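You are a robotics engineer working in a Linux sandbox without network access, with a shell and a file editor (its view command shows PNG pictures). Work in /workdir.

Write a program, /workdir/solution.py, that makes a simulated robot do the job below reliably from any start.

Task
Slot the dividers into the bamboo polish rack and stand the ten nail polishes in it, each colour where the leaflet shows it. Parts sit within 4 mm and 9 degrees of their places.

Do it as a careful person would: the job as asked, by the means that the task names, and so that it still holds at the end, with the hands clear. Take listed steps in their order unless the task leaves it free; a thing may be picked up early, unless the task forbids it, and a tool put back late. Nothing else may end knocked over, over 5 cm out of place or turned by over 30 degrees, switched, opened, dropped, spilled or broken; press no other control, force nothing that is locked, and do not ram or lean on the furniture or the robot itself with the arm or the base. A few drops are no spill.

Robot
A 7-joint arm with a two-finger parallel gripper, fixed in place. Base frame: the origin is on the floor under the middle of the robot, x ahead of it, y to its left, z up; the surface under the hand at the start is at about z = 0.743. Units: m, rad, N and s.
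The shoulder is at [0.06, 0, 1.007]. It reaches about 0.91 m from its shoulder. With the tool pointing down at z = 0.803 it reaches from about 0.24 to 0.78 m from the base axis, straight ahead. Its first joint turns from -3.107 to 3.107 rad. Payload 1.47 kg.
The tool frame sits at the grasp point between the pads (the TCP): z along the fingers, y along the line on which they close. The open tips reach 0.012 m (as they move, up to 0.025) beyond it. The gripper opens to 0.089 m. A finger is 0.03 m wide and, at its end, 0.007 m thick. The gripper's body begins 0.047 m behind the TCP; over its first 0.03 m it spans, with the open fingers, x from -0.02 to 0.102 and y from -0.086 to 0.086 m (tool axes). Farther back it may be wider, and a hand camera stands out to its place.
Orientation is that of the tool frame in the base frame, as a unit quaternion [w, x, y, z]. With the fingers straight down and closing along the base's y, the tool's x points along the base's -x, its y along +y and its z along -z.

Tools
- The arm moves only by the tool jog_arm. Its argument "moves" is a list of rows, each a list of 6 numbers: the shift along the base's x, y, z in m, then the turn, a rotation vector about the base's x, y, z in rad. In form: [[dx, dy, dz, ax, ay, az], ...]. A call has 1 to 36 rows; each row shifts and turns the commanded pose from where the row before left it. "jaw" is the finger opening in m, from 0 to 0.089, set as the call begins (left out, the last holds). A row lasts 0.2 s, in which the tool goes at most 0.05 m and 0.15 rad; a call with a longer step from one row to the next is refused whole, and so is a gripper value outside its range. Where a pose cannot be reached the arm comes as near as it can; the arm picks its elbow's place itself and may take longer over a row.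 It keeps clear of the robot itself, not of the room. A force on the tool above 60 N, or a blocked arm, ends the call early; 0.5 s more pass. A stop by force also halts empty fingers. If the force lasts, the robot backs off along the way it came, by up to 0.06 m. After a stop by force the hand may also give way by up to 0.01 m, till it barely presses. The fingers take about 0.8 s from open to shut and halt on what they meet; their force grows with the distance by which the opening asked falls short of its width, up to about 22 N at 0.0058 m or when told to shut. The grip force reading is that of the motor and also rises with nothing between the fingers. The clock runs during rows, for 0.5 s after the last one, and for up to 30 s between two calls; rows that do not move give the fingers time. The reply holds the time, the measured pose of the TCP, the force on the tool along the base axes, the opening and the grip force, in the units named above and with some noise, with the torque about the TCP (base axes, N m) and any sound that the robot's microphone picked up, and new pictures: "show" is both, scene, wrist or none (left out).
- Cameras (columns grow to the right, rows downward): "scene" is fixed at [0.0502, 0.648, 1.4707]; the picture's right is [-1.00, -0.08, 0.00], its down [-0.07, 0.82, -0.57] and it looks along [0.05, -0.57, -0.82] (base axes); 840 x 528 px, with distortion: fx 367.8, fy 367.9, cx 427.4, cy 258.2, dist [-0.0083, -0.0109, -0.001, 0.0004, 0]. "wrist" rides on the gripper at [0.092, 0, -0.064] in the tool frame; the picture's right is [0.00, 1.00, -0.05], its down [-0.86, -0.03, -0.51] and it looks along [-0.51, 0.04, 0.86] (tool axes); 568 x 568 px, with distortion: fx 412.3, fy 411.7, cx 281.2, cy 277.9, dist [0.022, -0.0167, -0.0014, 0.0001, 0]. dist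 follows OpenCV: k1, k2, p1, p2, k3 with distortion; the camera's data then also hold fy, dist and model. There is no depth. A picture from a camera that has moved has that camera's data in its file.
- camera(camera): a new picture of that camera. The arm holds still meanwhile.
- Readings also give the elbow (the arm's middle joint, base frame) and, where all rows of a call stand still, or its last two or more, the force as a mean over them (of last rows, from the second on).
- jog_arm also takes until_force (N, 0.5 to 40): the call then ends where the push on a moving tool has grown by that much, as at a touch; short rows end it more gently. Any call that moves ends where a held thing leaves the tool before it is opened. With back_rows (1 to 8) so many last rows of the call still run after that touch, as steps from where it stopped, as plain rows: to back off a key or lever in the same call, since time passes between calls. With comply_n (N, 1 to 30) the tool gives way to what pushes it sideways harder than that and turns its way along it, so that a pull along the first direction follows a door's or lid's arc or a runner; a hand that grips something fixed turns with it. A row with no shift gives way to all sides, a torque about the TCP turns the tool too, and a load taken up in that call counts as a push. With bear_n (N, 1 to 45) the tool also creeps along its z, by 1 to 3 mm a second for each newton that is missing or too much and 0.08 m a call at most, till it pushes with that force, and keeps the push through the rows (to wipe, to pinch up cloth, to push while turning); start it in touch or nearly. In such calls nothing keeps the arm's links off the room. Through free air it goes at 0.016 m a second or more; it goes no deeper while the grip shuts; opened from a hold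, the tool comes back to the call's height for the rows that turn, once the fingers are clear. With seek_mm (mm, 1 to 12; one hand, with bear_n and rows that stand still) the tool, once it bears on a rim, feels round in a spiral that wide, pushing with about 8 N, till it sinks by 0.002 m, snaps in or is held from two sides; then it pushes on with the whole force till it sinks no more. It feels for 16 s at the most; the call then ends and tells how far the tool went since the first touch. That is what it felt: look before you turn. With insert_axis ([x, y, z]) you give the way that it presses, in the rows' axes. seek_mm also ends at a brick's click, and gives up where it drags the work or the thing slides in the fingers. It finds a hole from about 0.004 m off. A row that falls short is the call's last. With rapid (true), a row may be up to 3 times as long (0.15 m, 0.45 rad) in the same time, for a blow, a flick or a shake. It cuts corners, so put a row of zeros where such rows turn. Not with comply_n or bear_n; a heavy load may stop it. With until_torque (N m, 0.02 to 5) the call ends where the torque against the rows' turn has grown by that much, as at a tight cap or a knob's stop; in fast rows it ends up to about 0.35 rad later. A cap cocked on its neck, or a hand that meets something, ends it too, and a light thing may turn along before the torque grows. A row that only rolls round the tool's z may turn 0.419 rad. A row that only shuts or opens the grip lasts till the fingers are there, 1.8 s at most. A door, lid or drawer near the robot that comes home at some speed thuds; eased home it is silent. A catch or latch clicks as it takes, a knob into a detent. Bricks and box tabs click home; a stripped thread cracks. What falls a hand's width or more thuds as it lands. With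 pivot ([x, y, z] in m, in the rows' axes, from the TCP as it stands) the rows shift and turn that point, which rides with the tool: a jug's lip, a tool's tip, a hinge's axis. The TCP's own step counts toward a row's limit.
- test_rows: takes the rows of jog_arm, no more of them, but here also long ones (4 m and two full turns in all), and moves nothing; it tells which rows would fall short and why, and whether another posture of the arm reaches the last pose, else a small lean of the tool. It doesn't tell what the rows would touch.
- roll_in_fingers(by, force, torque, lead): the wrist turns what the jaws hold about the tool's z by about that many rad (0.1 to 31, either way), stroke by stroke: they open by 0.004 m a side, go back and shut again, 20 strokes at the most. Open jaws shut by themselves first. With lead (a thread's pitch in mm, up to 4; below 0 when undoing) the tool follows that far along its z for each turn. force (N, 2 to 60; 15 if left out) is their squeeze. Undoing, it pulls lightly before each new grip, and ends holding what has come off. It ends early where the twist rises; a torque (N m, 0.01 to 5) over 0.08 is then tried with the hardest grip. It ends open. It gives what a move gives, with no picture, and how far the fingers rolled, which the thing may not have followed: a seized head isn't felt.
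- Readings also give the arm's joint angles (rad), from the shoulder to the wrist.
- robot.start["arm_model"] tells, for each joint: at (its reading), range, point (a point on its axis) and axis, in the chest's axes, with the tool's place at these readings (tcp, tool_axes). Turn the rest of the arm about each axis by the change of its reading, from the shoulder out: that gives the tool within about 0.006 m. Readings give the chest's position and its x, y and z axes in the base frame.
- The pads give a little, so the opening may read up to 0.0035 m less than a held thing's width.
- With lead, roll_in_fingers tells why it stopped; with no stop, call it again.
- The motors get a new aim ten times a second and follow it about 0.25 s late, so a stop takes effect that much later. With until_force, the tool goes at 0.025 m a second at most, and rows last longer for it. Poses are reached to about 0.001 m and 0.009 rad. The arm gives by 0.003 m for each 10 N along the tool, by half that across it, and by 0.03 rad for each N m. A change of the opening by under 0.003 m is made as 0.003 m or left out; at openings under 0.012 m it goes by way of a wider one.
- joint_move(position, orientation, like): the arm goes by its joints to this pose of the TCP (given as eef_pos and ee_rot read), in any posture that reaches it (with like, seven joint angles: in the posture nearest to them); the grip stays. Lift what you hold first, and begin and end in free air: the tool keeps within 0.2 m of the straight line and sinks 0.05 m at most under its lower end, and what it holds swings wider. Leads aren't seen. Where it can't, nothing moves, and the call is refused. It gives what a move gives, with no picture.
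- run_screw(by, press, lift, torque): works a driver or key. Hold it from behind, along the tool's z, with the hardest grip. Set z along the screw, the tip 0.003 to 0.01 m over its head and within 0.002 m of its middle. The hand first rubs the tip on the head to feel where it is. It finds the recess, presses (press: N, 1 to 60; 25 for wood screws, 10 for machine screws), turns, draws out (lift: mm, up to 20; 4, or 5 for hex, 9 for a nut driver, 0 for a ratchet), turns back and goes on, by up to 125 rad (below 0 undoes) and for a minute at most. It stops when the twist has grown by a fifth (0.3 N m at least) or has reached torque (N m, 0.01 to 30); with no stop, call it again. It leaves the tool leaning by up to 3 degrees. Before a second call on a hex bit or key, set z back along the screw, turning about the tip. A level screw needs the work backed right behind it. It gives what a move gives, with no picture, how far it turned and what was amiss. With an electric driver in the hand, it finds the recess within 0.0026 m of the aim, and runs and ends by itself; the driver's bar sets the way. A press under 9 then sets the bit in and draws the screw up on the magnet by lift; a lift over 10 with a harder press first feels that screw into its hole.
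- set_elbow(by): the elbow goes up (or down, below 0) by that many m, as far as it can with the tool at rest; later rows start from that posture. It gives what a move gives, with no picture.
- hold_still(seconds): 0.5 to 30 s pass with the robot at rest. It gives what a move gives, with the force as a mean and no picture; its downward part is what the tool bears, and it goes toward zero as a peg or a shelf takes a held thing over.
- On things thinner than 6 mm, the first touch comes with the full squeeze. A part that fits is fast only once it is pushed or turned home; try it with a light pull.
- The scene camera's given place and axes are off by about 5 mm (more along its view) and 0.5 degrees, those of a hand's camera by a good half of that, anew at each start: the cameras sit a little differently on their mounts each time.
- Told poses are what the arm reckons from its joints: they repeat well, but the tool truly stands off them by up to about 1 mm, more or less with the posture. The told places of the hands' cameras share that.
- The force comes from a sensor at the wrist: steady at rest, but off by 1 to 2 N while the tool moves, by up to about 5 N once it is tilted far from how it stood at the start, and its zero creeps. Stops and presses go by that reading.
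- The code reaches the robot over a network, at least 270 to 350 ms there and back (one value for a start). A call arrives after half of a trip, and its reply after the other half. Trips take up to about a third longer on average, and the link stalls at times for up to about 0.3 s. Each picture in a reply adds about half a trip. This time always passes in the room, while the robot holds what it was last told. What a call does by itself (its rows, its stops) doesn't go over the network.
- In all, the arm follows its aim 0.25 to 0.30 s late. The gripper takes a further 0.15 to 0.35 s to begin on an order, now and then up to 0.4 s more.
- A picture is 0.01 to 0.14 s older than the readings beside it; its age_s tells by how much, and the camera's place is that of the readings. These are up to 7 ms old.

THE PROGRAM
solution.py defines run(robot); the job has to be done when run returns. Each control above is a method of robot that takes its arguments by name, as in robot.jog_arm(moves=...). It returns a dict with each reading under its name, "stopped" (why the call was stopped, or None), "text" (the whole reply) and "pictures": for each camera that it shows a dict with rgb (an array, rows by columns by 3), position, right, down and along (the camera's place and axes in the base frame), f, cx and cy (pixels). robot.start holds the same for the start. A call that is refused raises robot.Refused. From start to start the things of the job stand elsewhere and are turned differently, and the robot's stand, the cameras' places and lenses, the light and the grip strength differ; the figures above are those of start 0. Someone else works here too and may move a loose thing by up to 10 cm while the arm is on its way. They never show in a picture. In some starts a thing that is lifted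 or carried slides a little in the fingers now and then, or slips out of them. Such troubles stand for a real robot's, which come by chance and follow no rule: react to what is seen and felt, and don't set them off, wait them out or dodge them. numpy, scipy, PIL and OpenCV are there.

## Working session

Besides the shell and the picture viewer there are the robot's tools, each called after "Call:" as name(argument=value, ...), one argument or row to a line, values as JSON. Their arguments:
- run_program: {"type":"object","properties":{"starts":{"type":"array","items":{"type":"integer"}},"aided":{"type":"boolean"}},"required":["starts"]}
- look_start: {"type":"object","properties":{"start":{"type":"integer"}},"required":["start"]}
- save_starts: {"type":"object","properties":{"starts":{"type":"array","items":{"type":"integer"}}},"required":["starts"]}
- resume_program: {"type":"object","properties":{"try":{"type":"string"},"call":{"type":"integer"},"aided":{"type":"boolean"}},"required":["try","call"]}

Start 0 reads:
time_s: 0.0
eef_pos: [0.4525, 0.0982, 1.0848]
ee_rot: [0.0, 0.0, 1.0, 0.0]
ft_force: [0.0, 0.0, 0.0]
moment: [0.0, 0.0, 0.0]
finger_gap: 0.0888
grip_force: 0.0
joint angles: [1.627, -0.632, -1.002, 1.932, -0.522, 1.583, -2.423]
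elbow: [0.1128, -0.148, 1.2599]
chest position: [0.0001, -0.0001, 1.0072]
chest axes: [[1.0, 0.0004, 0.0], [-0.0004, 1.0, 0.0], [0.0, 0.0, 1.0]]
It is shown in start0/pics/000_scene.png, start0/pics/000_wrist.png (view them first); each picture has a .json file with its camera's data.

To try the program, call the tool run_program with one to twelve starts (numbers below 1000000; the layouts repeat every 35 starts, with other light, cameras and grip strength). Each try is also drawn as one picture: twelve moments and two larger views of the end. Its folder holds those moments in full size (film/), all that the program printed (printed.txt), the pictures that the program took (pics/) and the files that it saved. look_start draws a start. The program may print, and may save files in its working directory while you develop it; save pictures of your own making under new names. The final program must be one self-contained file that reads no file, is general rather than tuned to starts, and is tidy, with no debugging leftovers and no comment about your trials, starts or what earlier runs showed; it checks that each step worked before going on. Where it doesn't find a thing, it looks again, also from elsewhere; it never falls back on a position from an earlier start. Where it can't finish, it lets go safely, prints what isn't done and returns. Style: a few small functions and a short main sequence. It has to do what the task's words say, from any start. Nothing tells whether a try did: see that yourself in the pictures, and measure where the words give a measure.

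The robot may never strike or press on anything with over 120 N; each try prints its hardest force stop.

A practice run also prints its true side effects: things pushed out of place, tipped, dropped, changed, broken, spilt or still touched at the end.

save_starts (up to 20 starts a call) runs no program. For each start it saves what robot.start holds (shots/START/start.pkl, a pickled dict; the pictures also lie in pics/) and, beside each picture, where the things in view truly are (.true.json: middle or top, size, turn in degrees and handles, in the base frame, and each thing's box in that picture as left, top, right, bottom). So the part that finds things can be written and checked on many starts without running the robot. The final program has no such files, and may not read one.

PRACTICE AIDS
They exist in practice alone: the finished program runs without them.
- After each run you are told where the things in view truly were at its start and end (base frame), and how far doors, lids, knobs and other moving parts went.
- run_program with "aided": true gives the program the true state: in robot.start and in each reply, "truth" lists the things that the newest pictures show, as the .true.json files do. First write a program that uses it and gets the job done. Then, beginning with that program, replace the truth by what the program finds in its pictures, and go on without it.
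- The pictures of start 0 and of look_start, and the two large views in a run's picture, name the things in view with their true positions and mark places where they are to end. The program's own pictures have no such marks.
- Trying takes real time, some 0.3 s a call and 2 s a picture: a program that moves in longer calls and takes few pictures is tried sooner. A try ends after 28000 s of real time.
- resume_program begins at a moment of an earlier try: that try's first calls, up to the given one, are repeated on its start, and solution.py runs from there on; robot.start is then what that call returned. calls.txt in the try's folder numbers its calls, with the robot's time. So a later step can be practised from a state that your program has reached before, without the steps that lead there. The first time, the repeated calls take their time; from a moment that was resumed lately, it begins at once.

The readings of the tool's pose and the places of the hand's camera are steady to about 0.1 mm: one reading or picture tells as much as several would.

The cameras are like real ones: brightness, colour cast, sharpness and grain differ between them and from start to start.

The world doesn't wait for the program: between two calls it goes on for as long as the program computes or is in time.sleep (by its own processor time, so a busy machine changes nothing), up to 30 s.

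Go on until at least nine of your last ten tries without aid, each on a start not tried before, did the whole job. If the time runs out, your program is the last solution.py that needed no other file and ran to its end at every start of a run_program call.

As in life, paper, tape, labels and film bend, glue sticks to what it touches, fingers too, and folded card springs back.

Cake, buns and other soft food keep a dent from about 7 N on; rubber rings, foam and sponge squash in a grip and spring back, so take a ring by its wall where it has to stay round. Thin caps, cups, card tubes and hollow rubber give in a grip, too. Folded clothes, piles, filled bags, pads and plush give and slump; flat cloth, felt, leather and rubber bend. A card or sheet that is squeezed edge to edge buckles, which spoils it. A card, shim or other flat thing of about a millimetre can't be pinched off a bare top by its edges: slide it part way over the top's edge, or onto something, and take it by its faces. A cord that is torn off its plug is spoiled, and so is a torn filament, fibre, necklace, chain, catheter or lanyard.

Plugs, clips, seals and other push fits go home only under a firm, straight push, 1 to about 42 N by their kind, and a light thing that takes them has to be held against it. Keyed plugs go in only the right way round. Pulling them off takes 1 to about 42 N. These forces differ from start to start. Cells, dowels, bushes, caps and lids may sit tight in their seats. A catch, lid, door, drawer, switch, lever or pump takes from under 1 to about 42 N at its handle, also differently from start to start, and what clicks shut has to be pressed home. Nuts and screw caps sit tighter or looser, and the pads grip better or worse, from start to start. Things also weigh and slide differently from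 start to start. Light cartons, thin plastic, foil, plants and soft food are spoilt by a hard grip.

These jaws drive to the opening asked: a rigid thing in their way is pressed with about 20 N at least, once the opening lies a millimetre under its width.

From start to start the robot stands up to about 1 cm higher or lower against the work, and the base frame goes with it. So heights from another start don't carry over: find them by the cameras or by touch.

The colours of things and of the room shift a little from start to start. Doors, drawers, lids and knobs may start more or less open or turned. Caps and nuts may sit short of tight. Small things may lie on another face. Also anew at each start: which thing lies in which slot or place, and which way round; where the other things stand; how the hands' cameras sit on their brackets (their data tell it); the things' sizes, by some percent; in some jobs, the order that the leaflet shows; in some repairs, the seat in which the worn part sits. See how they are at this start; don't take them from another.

```bash
cd /workdir; ls -laR . | head -50; cat start0/pics/*.json; nproc; free -g; python3 -c "import cv2, scipy, numpy; print(cv2.__version__, scipy.__version__, numpy.__version__)"
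```

```text
.:
total 16
drwxr-xr-x  4 agent agent 4096 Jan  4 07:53 .
drwxr-xr-x 22 root  root  4096 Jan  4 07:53 ..
drwxr-xr-x  2 agent agent 4096 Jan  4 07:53 pics
drwxr-xr-x  3 agent agent 4096 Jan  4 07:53 start0

./pics:
total 8
drwxr-xr-x 2 agent agent 4096 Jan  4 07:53 .
drwxr-xr-x 4 agent agent 4096 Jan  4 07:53 ..

./start0:
total 12
drwxr-xr-x 3 agent agent 4096 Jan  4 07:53 .
drwxr-xr-x 4 agent agent 4096 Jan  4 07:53 ..
drwxr-xr-x 2 agent agent 4096 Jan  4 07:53 pics

./start0/pics:
total 1088
drwxr-xr-x 2 agent agent   4096 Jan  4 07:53 .
drwxr-xr-x 3 agent agent   4096 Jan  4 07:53 ..
-rw-r--r-- 1 agent agent    277 Jan  1  1970 000_scene.json
-rw-r--r-- 1 agent agent 715074 Jan  1  1970 000_scene.png
-rw-r--r-- 1 agent agent    275 Jan  1  1970 000_wrist.json
-rw-r--r-- 1 agent agent 378067 Jan  1  1970 000_wrist.png
{"position": [0.0502, 0.648, 1.4707], "right": [-0.9968, -0.0799, 0.0], "down": [-0.0657, 0.8196, -0.5691], "along": [0.0455, -0.5673, -0.8223], "f": 367.8, "cx": 427.4, "cy": 258.2, "fy": 367.9, "dist": [-0.0083, -0.0109, -0.001, 0.0004, 0], "model": "radial", "age_s": 0.102}{"position": [0.3609, 0.0975, 1.1487], "right": [0.0028, 0.9989, 0.047], "down": [0.8624, -0.0262, 0.5056], "along": [0.5062, 0.0392, -0.8616], "f": 412.3, "cx": 281.2, "cy": 277.9, "fy": 411.7, "dist": [0.022, -0.0167, -0.0014, 0.0001, 0], "model": "radial", "age_s": 0.106}2
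               total        used        free      shared  buff/cache   available
Mem:               3           0           3           0           0           3
Swap:              0           0           0
4.12.0 1.16.1 2.3.5
```

View /workdir/start0/pics/000_scene.png

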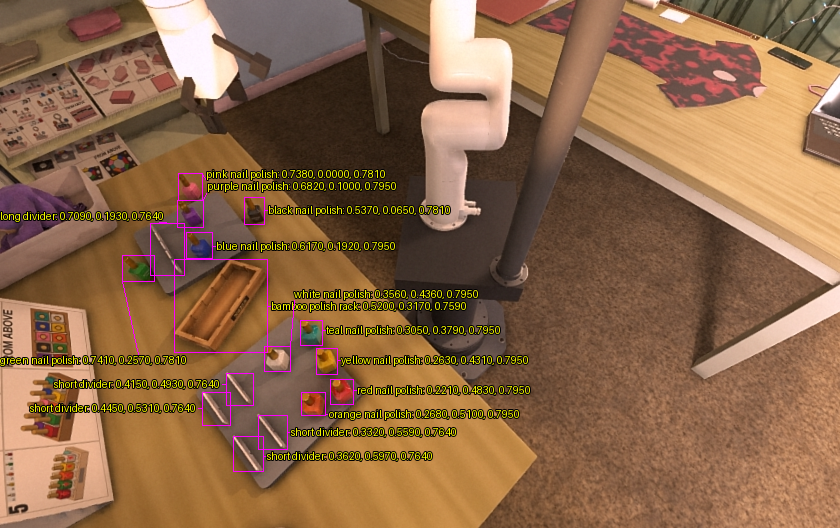

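View /workdir/start0/pics/000_wrist.png

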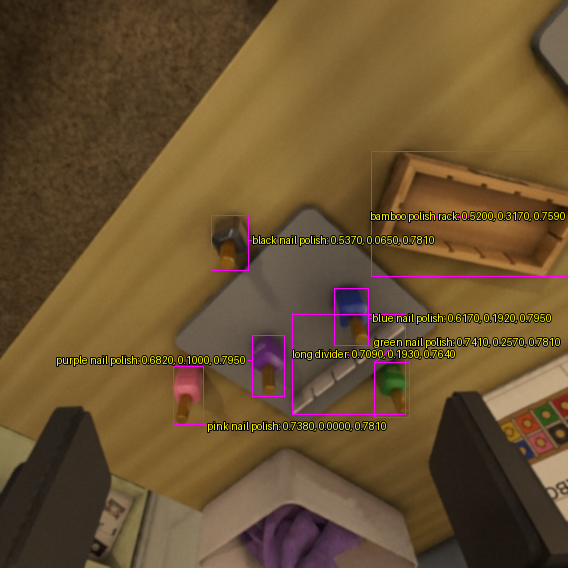

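Call:
save_starts(
  starts=[0,1,2,3,4,5,6,7,8,9,10,11,12,13,14,15,16,17,18,19],
)

```text
shots/0: start.pkl, pics/000_scene.true.json, pics/000_wrist.true.json
shots/1: start.pkl, pics/000_scene.true.json, pics/000_wrist.true.json
shots/2: start.pkl, pics/000_scene.true.json, pics/000_wrist.true.json
shots/3: start.pkl, pics/000_scene.true.json, pics/000_wrist.true.json
shots/4: start.pkl, pics/000_scene.true.json, pics/000_wrist.true.json
shots/5: start.pkl, pics/000_scene.true.json, pics/000_wrist.true.json
shots/6: start.pkl, pics/000_scene.true.json, pics/000_wrist.true.json
shots/7: start.pkl, pics/000_scene.true.json, pics/000_wrist.true.json
shots/8: start.pkl, pics/000_scene.true.json, pics/000_wrist.true.json
shots/9: start.pkl, pics/000_scene.true.json, pics/000_wrist.true.json
shots/10: start.pkl, pics/000_scene.true.json, pics/000_wrist.true.json
shots/11: start.pkl, pics/000_scene.true.json, pics/000_wrist.true.json
shots/12: start.pkl, pics/000_scene.true.json, pics/000_wrist.true.json
shots/13: start.pkl, pics/000_scene.true.json, pics/000_wrist.true.json
shots/14: start.pkl, pics/000_scene.true.json, pics/000_wrist.true.json
shots/15: start.pkl, pics/000_scene.true.json, pics/000_wrist.true.json
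shots/16: start.pkl, pics/000_scene.true.json, pics/000_wrist.true.json
shots/17: start.pkl, pics/000_scene.true.json, pics/000_wrist.true.json
shots/18: start.pkl, pics/000_scene.true.json, pics/000_wrist.true.json
shots/19: start.pkl, pics/000_scene.true.json, pics/000_wrist.true.json
```

Call:
look_start(
  start=1,
)

```text
time_s: 0.0
eef_pos: [0.4973, -0.013, 0.9905]
ee_rot: [0.0, 0.0, 1.0, 0.0]
ft_force: [0.0, 0.0, 0.0]
moment: [0.0, 0.0, 0.0]
finger_gap: 0.0887
grip_force: 0.2
joint angles: [1.655, -0.937, -1.229, 2.035, -0.862, 1.548, -2.489]
elbow: [0.1279, -0.2211, 1.195]
chest position: [0.0, 0.0001, 1.007]
chest axes: [[1.0, -0.0002, 0.0], [0.0002, 1.0, 0.0], [0.0, 0.0, 1.0]]
pictures: runs/002_start1/pics/000_scene.png, runs/002_start1/pics/000_wrist.png
```

```bash
cd /workdir; ls -R shots/0 runs; cat shots/0/pics/*.true.json; python3 -c "
import pickle
d=pickle.load(open('shots/0/start.pkl','rb'))
for k,v in d.items():
    if k=='pictures':
        for c,p in v.items():
            print(c,{a:(b if a!='rgb' else b.shape) for a,b in p.items()})
    else: print(k,v)
"
```

```text
runs:
002_start1

runs/002_start1:
pics

runs/002_start1/pics:
000_scene.json
000_scene.png
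000_wrist.json
000_wrist.png

shots/0:
pics
start.pkl

shots/0/pics:
000_scene.json
000_scene.png
000_scene.true.json
000_wrist.json
000_wrist.png
000_wrist.true.json
{"time_s": 0.0, "things": [{"name": "bamboo polish rack", "centre": [0.52, 0.317, 0.759], "size": [0.192, 0.087, 0.033], "yaw": -103.0, "tilt": 0, "foot_top_z": [0.743, 0.776], "box": [174, 259, 267, 352]}, {"name": "long divider", "centre": [0.709, 0.193, 0.764], "size": [0.179, 0.003, 0.035], "yaw": 137.0, "tilt": 0, "foot_top_z": [0.747, 0.782], "box": [150, 223, 184, 275]}, {"name": "short divider", "centre": [0.332, 0.559, 0.764], "size": [0.073, 0.003, 0.035], "yaw": 142.0, "tilt": 0, "foot_top_z": [0.747, 0.782], "box": [258, 415, 287, 449]}, {"name": "short divider", "centre": [0.362, 0.597, 0.764], "size": [0.073, 0.003, 0.035], "yaw": 142.0, "tilt": 0, "foot_top_z": [0.747, 0.782], "box": [233, 436, 263, 471]}, {"name": "short divider", "centre": [0.415, 0.493, 0.764], "size": [0.073, 0.003, 0.035], "yaw": 142.0, "tilt": 0, "foot_top_z": [0.747, 0.782], "box": [226, 373, 253, 405]}, {"name": "short divider", "centre": [0.445, 0.531, 0.764], "size": [0.073, 0.003, 0.035], "yaw": 142.0, "tilt": 0, "foot_top_z": [0.747, 0.782], "box": [202, 392, 230, 425]}, {"name": "purple nail polish", "centre": [0.682, 0.1, 0.795], "size": [0.03, 0.03, 0.076], "yaw": -47.0, "tilt": 0, "foot_top_z": [0.757, 0.833], "box": [177, 200, 203, 227]}, {"name": "black nail polish", "centre": [0.537, 0.065, 0.781], "size": [0.03, 0.03, 0.076], "yaw": -158.0, "tilt": 0, "foot_top_z": [0.743, 0.819], "box": [244, 197, 264, 224]}, {"name": "pink nail polish", "centre": [0.738, 0.0, 0.781], "size": [0.03, 0.03, 0.076], "yaw": -88.0, "tilt": 0, "foot_top_z": [0.743, 0.819], "box": [178, 173, 202, 200]}, {"name": "blue nail polish",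 "centre": [0.617, 0.192, 0.795], "size": [0.03, 0.03, 0.076], "yaw": -173.0, "tilt": 0, "foot_top_z": [0.757, 0.833], "box": [186, 232, 212, 258]}, {"name": "teal nail polish", "centre": [0.305, 0.379, 0.795], "size": [0.03, 0.03, 0.076], "yaw": 3.0, "tilt": 0, "foot_top_z": [0.757, 0.833], "box": [300, 320, 322, 345]}, {"name": "red nail polish", "centre": [0.221, 0.483, 0.795], "size": [0.03, 0.03, 0.076], "yaw": -47.0, "tilt": 0, "foot_top_z": [0.757, 0.833], "box": [330, 379, 353, 404]}, {"name": "green nail polish", "centre": [0.741, 0.257, 0.781], "size": [0.03, 0.03, 0.076], "yaw": -101.0, "tilt": 0, "foot_top_z": [0.743, 0.819], "box": [122, 255, 154, 281]}, {"name": "orange nail polish", "centre": [0.268, 0.51, 0.795], "size": [0.03, 0.03, 0.076], "yaw": -177.0, "tilt": 0, "foot_top_z": [0.757, 0.833], "box": [301, 392, 325, 415]}, {"name": "yellow nail polish", "centre": [0.263, 0.431, 0.795], "size": [0.03, 0.03, 0.076], "yaw": 118.0, "tilt": 0, "foot_top_z": [0.757, 0.833], "box": [316, 348, 337, 374]}, {"name": "white nail polish", "centre": [0.356, 0.436, 0.795], "size": [0.03, 0.03, 0.076], "yaw": 4.0, "tilt": 0, "foot_top_z": [0.757, 0.833], "box": [264, 346, 290, 371]}]}{"time_s": 0.0, "things": [{"name": "bamboo polish rack", "centre": [0.52, 0.317, 0.759], "size": [0.192, 0.087, 0.033], "yaw": -103.0, "tilt": 0, "foot_top_z": [0.743, 0.776], "box": [371, 151, 577, 276]}, {"name": "long divider", "centre": [0.709, 0.193, 0.764], "size": [0.179, 0.003, 0.035], "yaw": 137.0, "tilt": 0, "foot_top_z": [0.747, 0.782], "box": [292, 314, 405, 414]}, {"name": "short divider", "centre": [0.332, 0.559, 0.764], "size": [0.073, 0.003, 0.035], "yaw": 142.0, "tilt": 0, "foot_top_z": [0.747, 0.782]}, {"name": "short divider", "centre": [0.362, 0.597, 0.764], "size":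 [0.073, 0.003, 0.035], "yaw": 142.0, "tilt": 0, "foot_top_z": [0.747, 0.782]}, {"name": "short divider", "centre": [0.415, 0.493, 0.764], "size": [0.073, 0.003, 0.035], "yaw": 142.0, "tilt": 0, "foot_top_z": [0.747, 0.782]}, {"name": "short divider", "centre": [0.445, 0.531, 0.764], "size": [0.073, 0.003, 0.035], "yaw": 142.0, "tilt": 0, "foot_top_z": [0.747, 0.782]}, {"name": "purple nail polish", "centre": [0.682, 0.1, 0.795], "size": [0.03, 0.03, 0.076], "yaw": -47.0, "tilt": 0, "foot_top_z": [0.757, 0.833], "box": [252, 335, 284, 396]}, {"name": "black nail polish", "centre": [0.537, 0.065, 0.781], "size": [0.03, 0.03, 0.076], "yaw": -158.0, "tilt": 0, "foot_top_z": [0.743, 0.819], "box": [211, 215, 248, 270]}, {"name": "pink nail polish", "centre": [0.738, 0.0, 0.781], "size": [0.03, 0.03, 0.076], "yaw": -88.0, "tilt": 0, "foot_top_z": [0.743, 0.819], "box": [173, 366, 203, 424]}, {"name": "blue nail polish", "centre": [0.617, 0.192, 0.795], "size": [0.03, 0.03, 0.076], "yaw": -173.0, "tilt": 0, "foot_top_z": [0.757, 0.833], "box": [334, 288, 368, 345]}, {"name": "teal nail polish", "centre": [0.305, 0.379, 0.795], "size": [0.03, 0.03, 0.076], "yaw": 3.0, "tilt": 0, "foot_top_z": [0.757, 0.833]}, {"name": "red nail polish", "centre": [0.221, 0.483, 0.795], "size": [0.03, 0.03, 0.076], "yaw": -47.0, "tilt": 0, "foot_top_z": [0.757, 0.833]}, {"name": "green nail polish", "centre": [0.741, 0.257, 0.781], "size": [0.03, 0.03, 0.076], "yaw": -101.0, "tilt": 0, "foot_top_z": [0.743, 0.819], "box": [374, 362, 409, 417]}, {"name": "orange nail polish", "centre": [0.268, 0.51, 0.795], "size": [0.03, 0.03, 0.076], "yaw": -177.0, "tilt": 0, "foot_top_z": [0.757, 0.833]}, {"name": "yellow nail polish", "centre": [0.263, 0.431, 0.795], "size": [0.03, 0.03, 0.076], "yaw": 118.0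, "tilt": 0, "foot_top_z": [0.757, 0.833]}, {"name": "white nail polish", "centre": [0.356, 0.436, 0.795], "size": [0.03, 0.03, 0.076], "yaw": 4.0, "tilt": 0, "foot_top_z": [0.757, 0.833]}]}stopped None
text time_s: 0.0
eef_pos: [0.4525, 0.0982, 1.0848]
ee_rot: [0.0, 0.0, 1.0, 0.0]
ft_force: [0.0, 0.0, 0.0]
moment: [0.0, 0.0, 0.0]
finger_gap: 0.0888
grip_force: 0.0
joint angles: [1.627, -0.632, -1.002, 1.932, -0.522, 1.583, -2.423]
elbow: [0.1128, -0.148, 1.2599]
chest position: [0.0001, -0.0001, 1.0072]
chest axes: [[1.0, 0.0004, 0.0], [-0.0004, 1.0, 0.0], [0.0, 0.0, 1.0]]
time_s 0.0
eef_pos [0.4525, 0.0982, 1.0848]
ee_rot [0.0, 0.0, 1.0, 0.0]
ft_force [0.0, 0.0, 0.0]
moment [0.0, 0.0, 0.0]
finger_gap 0.0888
grip_force 0.0
joint angles [1.627, -0.632, -1.002, 1.932, -0.522, 1.583, -2.423]
elbow [0.1128, -0.148, 1.2599]
chest position [0.0001, -0.0001, 1.0072]
chest axes [[1.0, 0.0004, 0.0], [-0.0004, 1.0, 0.0], [0.0, 0.0, 1.0]]
scene {'position': array([0.0502, 0.648 , 1.4707]), 'right': array([-0.9968, -0.0799,  0.    ]), 'down': array([-0.0657,  0.8196, -0.5691]), 'along': array([ 0.0455, -0.5673, -0.8223]), 'f': 367.8, 'cx': 427.4, 'cy': 258.2, 'fy': 367.9, 'dist': array([-0.0083, -0.0109, -0.001 ,  0.0004,  0.    ]), 'model': 'radial', 'age_s': 0.102, 'rgb': (528, 840, 3)}
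wrist {'position': array([0.3609, 0.0975, 1.1487]), 'right': array([0.0028, 0.9989, 0.047 ]), 'down': array([ 0.8624, -0.0262,  0.5056]), 'along': array([ 0.5062,  0.0392, -0.8616]), 'f': 412.3, 'cx': 281.2, 'cy': 277.9, 'fy': 411.7, 'dist': array([ 0.022 , -0.0167, -0.0014,  0.0001,  0.    ]), 'model': 'radial', 'age_s': 0.106, 'rgb': (568, 568, 3)}
arm_model {'at': [1.62647, -0.63216, -1.00234, 1.93173, -0.5222, 1.58389, -2.42234], 'range': [[-3.05433, 3.05433], [-2.02458, 2.05949], [-3.05433, 3.05433], [-0.05236, 3.15905], [-3.05433, 3.05433], [-1.65806, 3.10669], [-3.05433, 3.05433]], 'point': [[0.06, 0.0, 0.0], [0.06, 0.0, 0.0], [0.0696, -0.1729, 0.2364], [0.1125, -0.1477, 0.2531], [0.3952, 0.048, 0.3246], [0.3952, 0.048, 0.3246], [0.4525, 0.0979, 0.2276]], 'axis': [[0.0, 0.0, 1.0], [-0.9985, -0.0556, 0.0], [0.0329, -0.59, 0.8067], [-0.5753, 0.6489, 0.498], [0.753, 0.6579, 0.0128], [-0.6579, 0.7531, -0.0008], [0.0003, -0.0008, -1.0]], 'slides': [False, False, False, False, False, False, False], 'tcp': [0.4525, 0.0978, 0.0778], 'tool_axes': [[-1.0, 0.0012, -0.0003], [0.0012, 1.0, -0.0008], [0.0003, -0.0008, -1.0]]}
```

View /workdir/runs/002_start1/pics/000_scene.png

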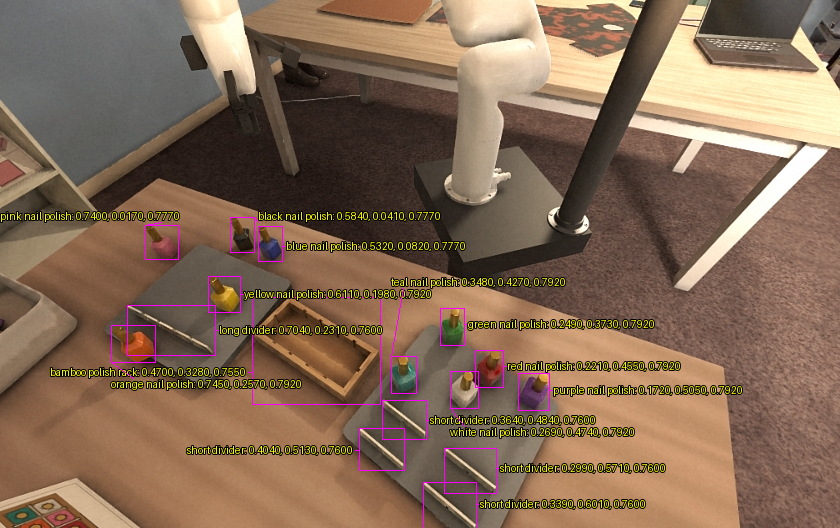

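Call:
save_starts(
  starts=[20,21,22,23,24,25,26,27,28,29,30,31,32,33,34],
)

```text
shots/20: start.pkl, pics/000_scene.true.json, pics/000_wrist.true.json
shots/21: start.pkl, pics/000_scene.true.json, pics/000_wrist.true.json
shots/22: start.pkl, pics/000_scene.true.json, pics/000_wrist.true.json
shots/23: start.pkl, pics/000_scene.true.json, pics/000_wrist.true.json
shots/24: start.pkl, pics/000_scene.true.json, pics/000_wrist.true.json
shots/25: start.pkl, pics/000_scene.true.json, pics/000_wrist.true.json
shots/26: start.pkl, pics/000_scene.true.json, pics/000_wrist.true.json
shots/27: start.pkl, pics/000_scene.true.json, pics/000_wrist.true.json
shots/28: start.pkl, pics/000_scene.true.json, pics/000_wrist.true.json
shots/29: start.pkl, pics/000_scene.true.json, pics/000_wrist.true.json
shots/30: start.pkl, pics/000_scene.true.json, pics/000_wrist.true.json
shots/31: start.pkl, pics/000_scene.true.json, pics/000_wrist.true.json
shots/32: start.pkl, pics/000_scene.true.json, pics/000_wrist.true.json
shots/33: start.pkl, pics/000_scene.true.json, pics/000_wrist.true.json
shots/34: start.pkl, pics/000_scene.true.json, pics/000_wrist.true.json
```

```bash
cd /workdir; mkdir -p tmp; cat > tmp/ov.py <<'E'
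import pickle, json, cv2, numpy as np
for g in range(3):
    ims=[]
    for s in range(g*12,g*12+12):
        if s<35:
            d=pickle.load(open(f'shots/{s}/start.pkl','rb'))
            im=d['pictures']['scene']['rgb'][:,:,::-1].copy()
            im=cv2.resize(im,(630,396),interpolation=cv2.INTER_AREA)
            cv2.putText(im,str(s),(5,25),0,1,(0,255,255),2)
        else: im=np.zeros((396,630,3),np.uint8)
        ims.append(im)
    cv2.imwrite(f'tmp/ov{g}.jpg',np.vstack([np.hstack(ims[i*3:i*3+3]) for i in range(4)]))
for s in range(35):
    d=pickle.load(open(f'shots/{s}/start.pkl','rb'))
    T=json.load(open(f'shots/{s}/pics/000_scene.true.json'))['things']
    sc=d['pictures']['scene'];w=d['pictures']['wrist']
    r=[t for t in T if 'rack' in t['name']][0]; l=[t for t in T if 'long' in t['name']][0]; sh=[t for t in T if 'short' in t['name']]; p=[t for t in T if 'nail' in t['name']]
    print(s,len(T),'rack',r['centre'],r['size'],r['yaw'],'long',l['centre'],l['size'],l['yaw'],'sh',sh[0]['size'],sh[0]['yaw'],p[0]['size'],'maxr %.3f'%max(np.hypot(*t['centre'][:2]) for t in T),'tilt',max(t['tilt'] for t in T),sc['f'],w['f'],w['rgb'].shape[:2])
E
python3 tmp/ov.py
```

```text
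0 16 rack [0.52, 0.317, 0.759] [0.192, 0.087, 0.033] -103.0 long [0.709, 0.193, 0.764] [0.179, 0.003, 0.035] 137.0 sh [0.073, 0.003, 0.035] 142.0 [0.03, 0.03, 0.076] maxr 0.784 tilt 0 367.8 412.3 (568, 568)
1 16 rack [0.47, 0.328, 0.755] [0.196, 0.088, 0.034] -49.0 long [0.704, 0.231, 0.76] [0.183, 0.003, 0.036] 138.0 sh [0.075, 0.003, 0.036] 127.0 [0.031, 0.031, 0.077] maxr 0.788 tilt 0 368.7 380.8 (568, 568)
2 16 rack [0.532, 0.366, 0.759] [0.185, 0.083, 0.032] 76.0 long [0.736, 0.203, 0.764] [0.173, 0.003, 0.034] 139.0 sh [0.07, 0.003, 0.034] 135.0 [0.029, 0.029, 0.073] maxr 0.797 tilt 0 352.8 402.1 (568, 568)
3 16 rack [0.606, 0.298, 0.751] [0.197, 0.089, 0.034] 24.0 long [0.837, 0.157, 0.756] [0.184, 0.003, 0.036] 145.0 sh [0.075, 0.003, 0.036] 147.0 [0.031, 0.031, 0.078] maxr 0.885 tilt 0 346.8 381.5 (568, 568)
4 16 rack [0.558, 0.237, 0.761] [0.191, 0.086, 0.033] -170.0 long [0.788, 0.112, 0.765] [0.179, 0.003, 0.035] 135.0 sh [0.073, 0.003, 0.035] 123.0 [0.03, 0.03, 0.075] maxr 0.924 tilt 90 443.3 455.1 (568, 568)
5 16 rack [0.476, 0.246, 0.753] [0.197, 0.089, 0.034] 31.0 long [0.736, 0.197, 0.758] [0.184, 0.003, 0.036] 142.0 sh [0.075, 0.003, 0.036] 142.0 [0.031, 0.031, 0.078] maxr 0.779 tilt 0 327.7 453.8 (568, 568)
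6 16 rack [0.628, 0.207, 0.758] [0.206, 0.093, 0.035] -131.0 long [0.781, 0.057, 0.763] [0.193, 0.003, 0.038] 140.0 sh [0.078, 0.003, 0.038] 118.0 [0.032, 0.032, 0.081] maxr 0.853 tilt 90 374.6 414.8 (568, 568)
7 16 rack [0.541, 0.376, 0.763] [0.198, 0.089, 0.034] 82.0 long [0.743, 0.22, 0.767] [0.185, 0.003, 0.036] 137.0 sh [0.075, 0.003, 0.036] 114.0 [0.031, 0.031, 0.078] maxr 0.775 tilt 0 426.6 446.6 (568, 568)
8 16 rack [0.644, -0.23, 0.757] [0.203, 0.091, 0.035] -87.0 long [0.695, -0.51, 0.762] [0.19, 0.003, 0.037] 74.0 sh [0.077, 0.003, 0.037] 100.0 [0.032, 0.032, 0.08] maxr 0.875 tilt 0 358.7 458.7 (568, 568)
9 16 rack [0.57, 0.348, 0.763] [0.212, 0.095, 0.036] 75.0 long [0.799, 0.259, 0.768] [0.198, 0.003, 0.039] 143.0 sh [0.08, 0.003, 0.039] 154.0 [0.033, 0.033, 0.083] maxr 0.847 tilt 0 338.4 409.1 (568, 568)
10 16 rack [0.47, 0.21, 0.764] [0.202, 0.091, 0.035] -30.0 long [0.739, 0.132, 0.769] [0.189, 0.003, 0.037] 140.0 sh [0.077, 0.003, 0.037] 120.0 [0.032, 0.032, 0.08] maxr 0.751 tilt 0 276.4 388.4 (568, 568)
11 16 rack [0.581, 0.372, 0.759] [0.211, 0.095, 0.036] 50.0 long [0.811, 0.238, 0.765] [0.197, 0.003, 0.038] -40.0 sh [0.08, 0.003, 0.038] -40.0 [0.033, 0.033, 0.083] maxr 0.845 tilt 0 359.6 458.3 (568, 568)
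12 16 rack [0.628, 0.303, 0.753] [0.196, 0.088, 0.034] -39.0 long [0.824, 0.119, 0.757] [0.183, 0.003, 0.036] 122.0 sh [0.074, 0.003, 0.036] 128.0 [0.031, 0.031, 0.077] maxr 0.862 tilt 90 311.3 369.2 (568, 568)
13 16 rack [0.467, 0.273, 0.749] [0.183, 0.083, 0.031] -97.0 long [0.69, 0.17, 0.754] [0.171, 0.003, 0.033] 131.0 sh [0.07, 0.003, 0.033] 128.0 [0.029, 0.029, 0.072] maxr 0.714 tilt 0 342.4 470.7 (568, 568)
14 16 rack [0.407, 0.351, 0.747] [0.192, 0.086, 0.033] 35.0 long [0.673, 0.227, 0.752] [0.179, 0.003, 0.035] 126.0 sh [0.073, 0.003, 0.035] 125.0 [0.03, 0.03, 0.076] maxr 0.739 tilt 0 298.9 437.0 (568, 568)
15 16 rack [0.477, 0.35, 0.755] [0.203, 0.091, 0.035] -36.0 long [0.693, 0.229, 0.76] [0.189, 0.003, 0.037] 141.0 sh [0.077, 0.003, 0.037] 136.0 [0.032, 0.032, 0.08] maxr 0.731 tilt 0 333.6 433.0 (568, 568)
16 16 rack [0.624, 0.354, 0.757] [0.197, 0.089, 0.034] -132.0 long [0.82, 0.208, 0.762] [0.184, 0.003, 0.036] 148.0 sh [0.075, 0.003, 0.036] 132.0 [0.031, 0.031, 0.078] maxr 0.905 tilt 0 360.6 437.0 (568, 568)
17 16 rack [0.483, 0.288, 0.75] [0.189, 0.085, 0.032] 8.0 long [0.68, 0.168, 0.755] [0.177, 0.003, 0.034] 134.0 sh [0.072, 0.003, 0.034] 126.0 [0.03, 0.03, 0.074] maxr 0.737 tilt 0 284.7 367.4 (568, 568)
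18 16 rack [0.574, 0.216, 0.747] [0.19, 0.086, 0.033] -61.0 long [0.805, 0.099, 0.752] [0.177, 0.003, 0.035] 140.0 sh [0.072, 0.003, 0.035] 123.0 [0.03, 0.03, 0.075] maxr 0.860 tilt 90 302.7 427.1 (568, 568)
19 16 rack [0.584, 0.38, 0.749] [0.191, 0.086, 0.033] -7.0 long [0.773, 0.206, 0.754] [0.179, 0.003, 0.035] 147.0 sh [0.073, 0.003, 0.035] 120.0 [0.03, 0.03, 0.075] maxr 0.800 tilt 0 338.4 460.7 (568, 568)
20 16 rack [0.733, -0.009, 0.759] [0.211, 0.095, 0.036] -7.0 long [0.749, -0.24, 0.764] [0.197, 0.003, 0.038] 103.0 sh [0.08, 0.003, 0.038] 98.0 [0.033, 0.033, 0.083] maxr 0.787 tilt 0 422.6 385.4 (568, 568)
21 16 rack [0.497, 0.428, 0.764] [0.193, 0.087, 0.033] 27.0 long [0.692, 0.272, 0.768] [0.181, 0.003, 0.035] 124.0 sh [0.073, 0.003, 0.035] 126.0 [0.03, 0.03, 0.076] maxr 0.775 tilt 0 418.4 373.1 (568, 568)
22 16 rack [0.484, 0.311, 0.749] [0.201, 0.091, 0.035] -153.0 long [0.732, 0.219, 0.754] [0.188, 0.003, 0.037] 120.0 sh [0.076, 0.003, 0.037] 129.0 [0.032, 0.032, 0.079] maxr 0.813 tilt 0 333.6 417.8 (568, 568)
23 16 rack [0.466, 0.325, 0.766] [0.197, 0.089, 0.034] -70.0 long [0.696, 0.214, 0.771] [0.184, 0.003, 0.036] 145.0 sh [0.075, 0.003, 0.036] 126.0 [0.031, 0.031, 0.078] maxr 0.728 tilt 0 355.9 404.7 (568, 568)
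24 16 rack [0.578, 0.219, 0.765] [0.191, 0.086, 0.033] 54.0 long [0.813, 0.158, 0.77] [0.179, 0.003, 0.035] 151.0 sh [0.073, 0.003, 0.035] 134.0 [0.03, 0.03, 0.075] maxr 0.839 tilt 0 322.2 395.2 (568, 568)
25 16 rack [0.474, 0.309, 0.764] [0.207, 0.093, 0.036] 74.0 long [0.694, 0.248, 0.769] [0.194, 0.003, 0.038] 153.0 sh [0.079, 0.003, 0.038] -55.0 [0.032, 0.032, 0.082] maxr 0.818 tilt 90 290.5 392.5 (568, 568)
26 16 rack [0.545, 0.315, 0.754] [0.209, 0.094, 0.036] 19.0 long [0.78, 0.194, 0.759] [0.196, 0.003, 0.038] 118.0 sh [0.08, 0.003, 0.038] 134.0 [0.033, 0.033, 0.083] maxr 0.804 tilt 0 290.5 399.8 (568, 568)
27 16 rack [0.567, 0.309, 0.753] [0.204, 0.092, 0.035] -47.0 long [0.811, 0.195, 0.758] [0.191, 0.003, 0.037] 132.0 sh [0.078, 0.003, 0.037] 126.0 [0.032, 0.032, 0.081] maxr 0.834 tilt 90 361.5 447.4 (568, 568)
28 16 rack [0.511, -0.164, 0.753] [0.191, 0.086, 0.033] -91.0 long [0.545, -0.394, 0.758] [0.178, 0.003, 0.035] 89.0 sh [0.072, 0.003, 0.035] 91.0 [0.03, 0.03, 0.075] maxr 0.722 tilt 0 346.9 373.3 (568, 568)
29 16 rack [0.551, -0.175, 0.75] [0.2, 0.09, 0.034] 93.0 long [0.588, -0.44, 0.755] [0.187, 0.003, 0.036] 97.0 sh [0.076, 0.003, 0.036] 103.0 [0.031, 0.031, 0.079] maxr 0.777 tilt 0 375.0 436.2 (568, 568)
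30 16 rack [0.504, 0.295, 0.749] [0.209, 0.094, 0.036] 38.0 long [0.693, 0.165, 0.754] [0.196, 0.003, 0.038] 135.0 sh [0.079, 0.003, 0.038] 116.0 [0.033, 0.033, 0.082] maxr 0.712 tilt 0 391.3 400.1 (568, 568)
31 16 rack [0.529, 0.195, 0.759] [0.193, 0.087, 0.033] -55.0 long [0.763, 0.111, 0.764] [0.18, 0.003, 0.035] 144.0 sh [0.073, 0.003, 0.035] 134.0 [0.03, 0.03, 0.076] maxr 0.814 tilt 90 304.9 351.6 (568, 568)
32 16 rack [0.619, 0.326, 0.75] [0.212, 0.095, 0.036] -140.0 long [0.81, 0.193, 0.756] [0.198, 0.003, 0.038] 126.0 sh [0.08, 0.003, 0.038] 133.0 [0.033, 0.033, 0.083] maxr 0.833 tilt 90 444.9 404.5 (568, 568)
33 16 rack [0.604, 0.337, 0.751] [0.183, 0.083, 0.031] 78.0 long [0.808, 0.136, 0.755] [0.171, 0.003, 0.033] 137.0 sh [0.07, 0.003, 0.033] 129.0 [0.029, 0.029, 0.072] maxr 0.834 tilt 90 378.5 376.7 (568, 568)
34 16 rack [0.455, 0.273, 0.757] [0.184, 0.083, 0.032] 41.0 long [0.697, 0.162, 0.762] [0.172, 0.003, 0.033] 138.0 sh [0.07, 0.003, 0.033] 128.0 [0.029, 0.029, 0.073] maxr 0.794 tilt 90 415.0 403.4 (568, 568)
```

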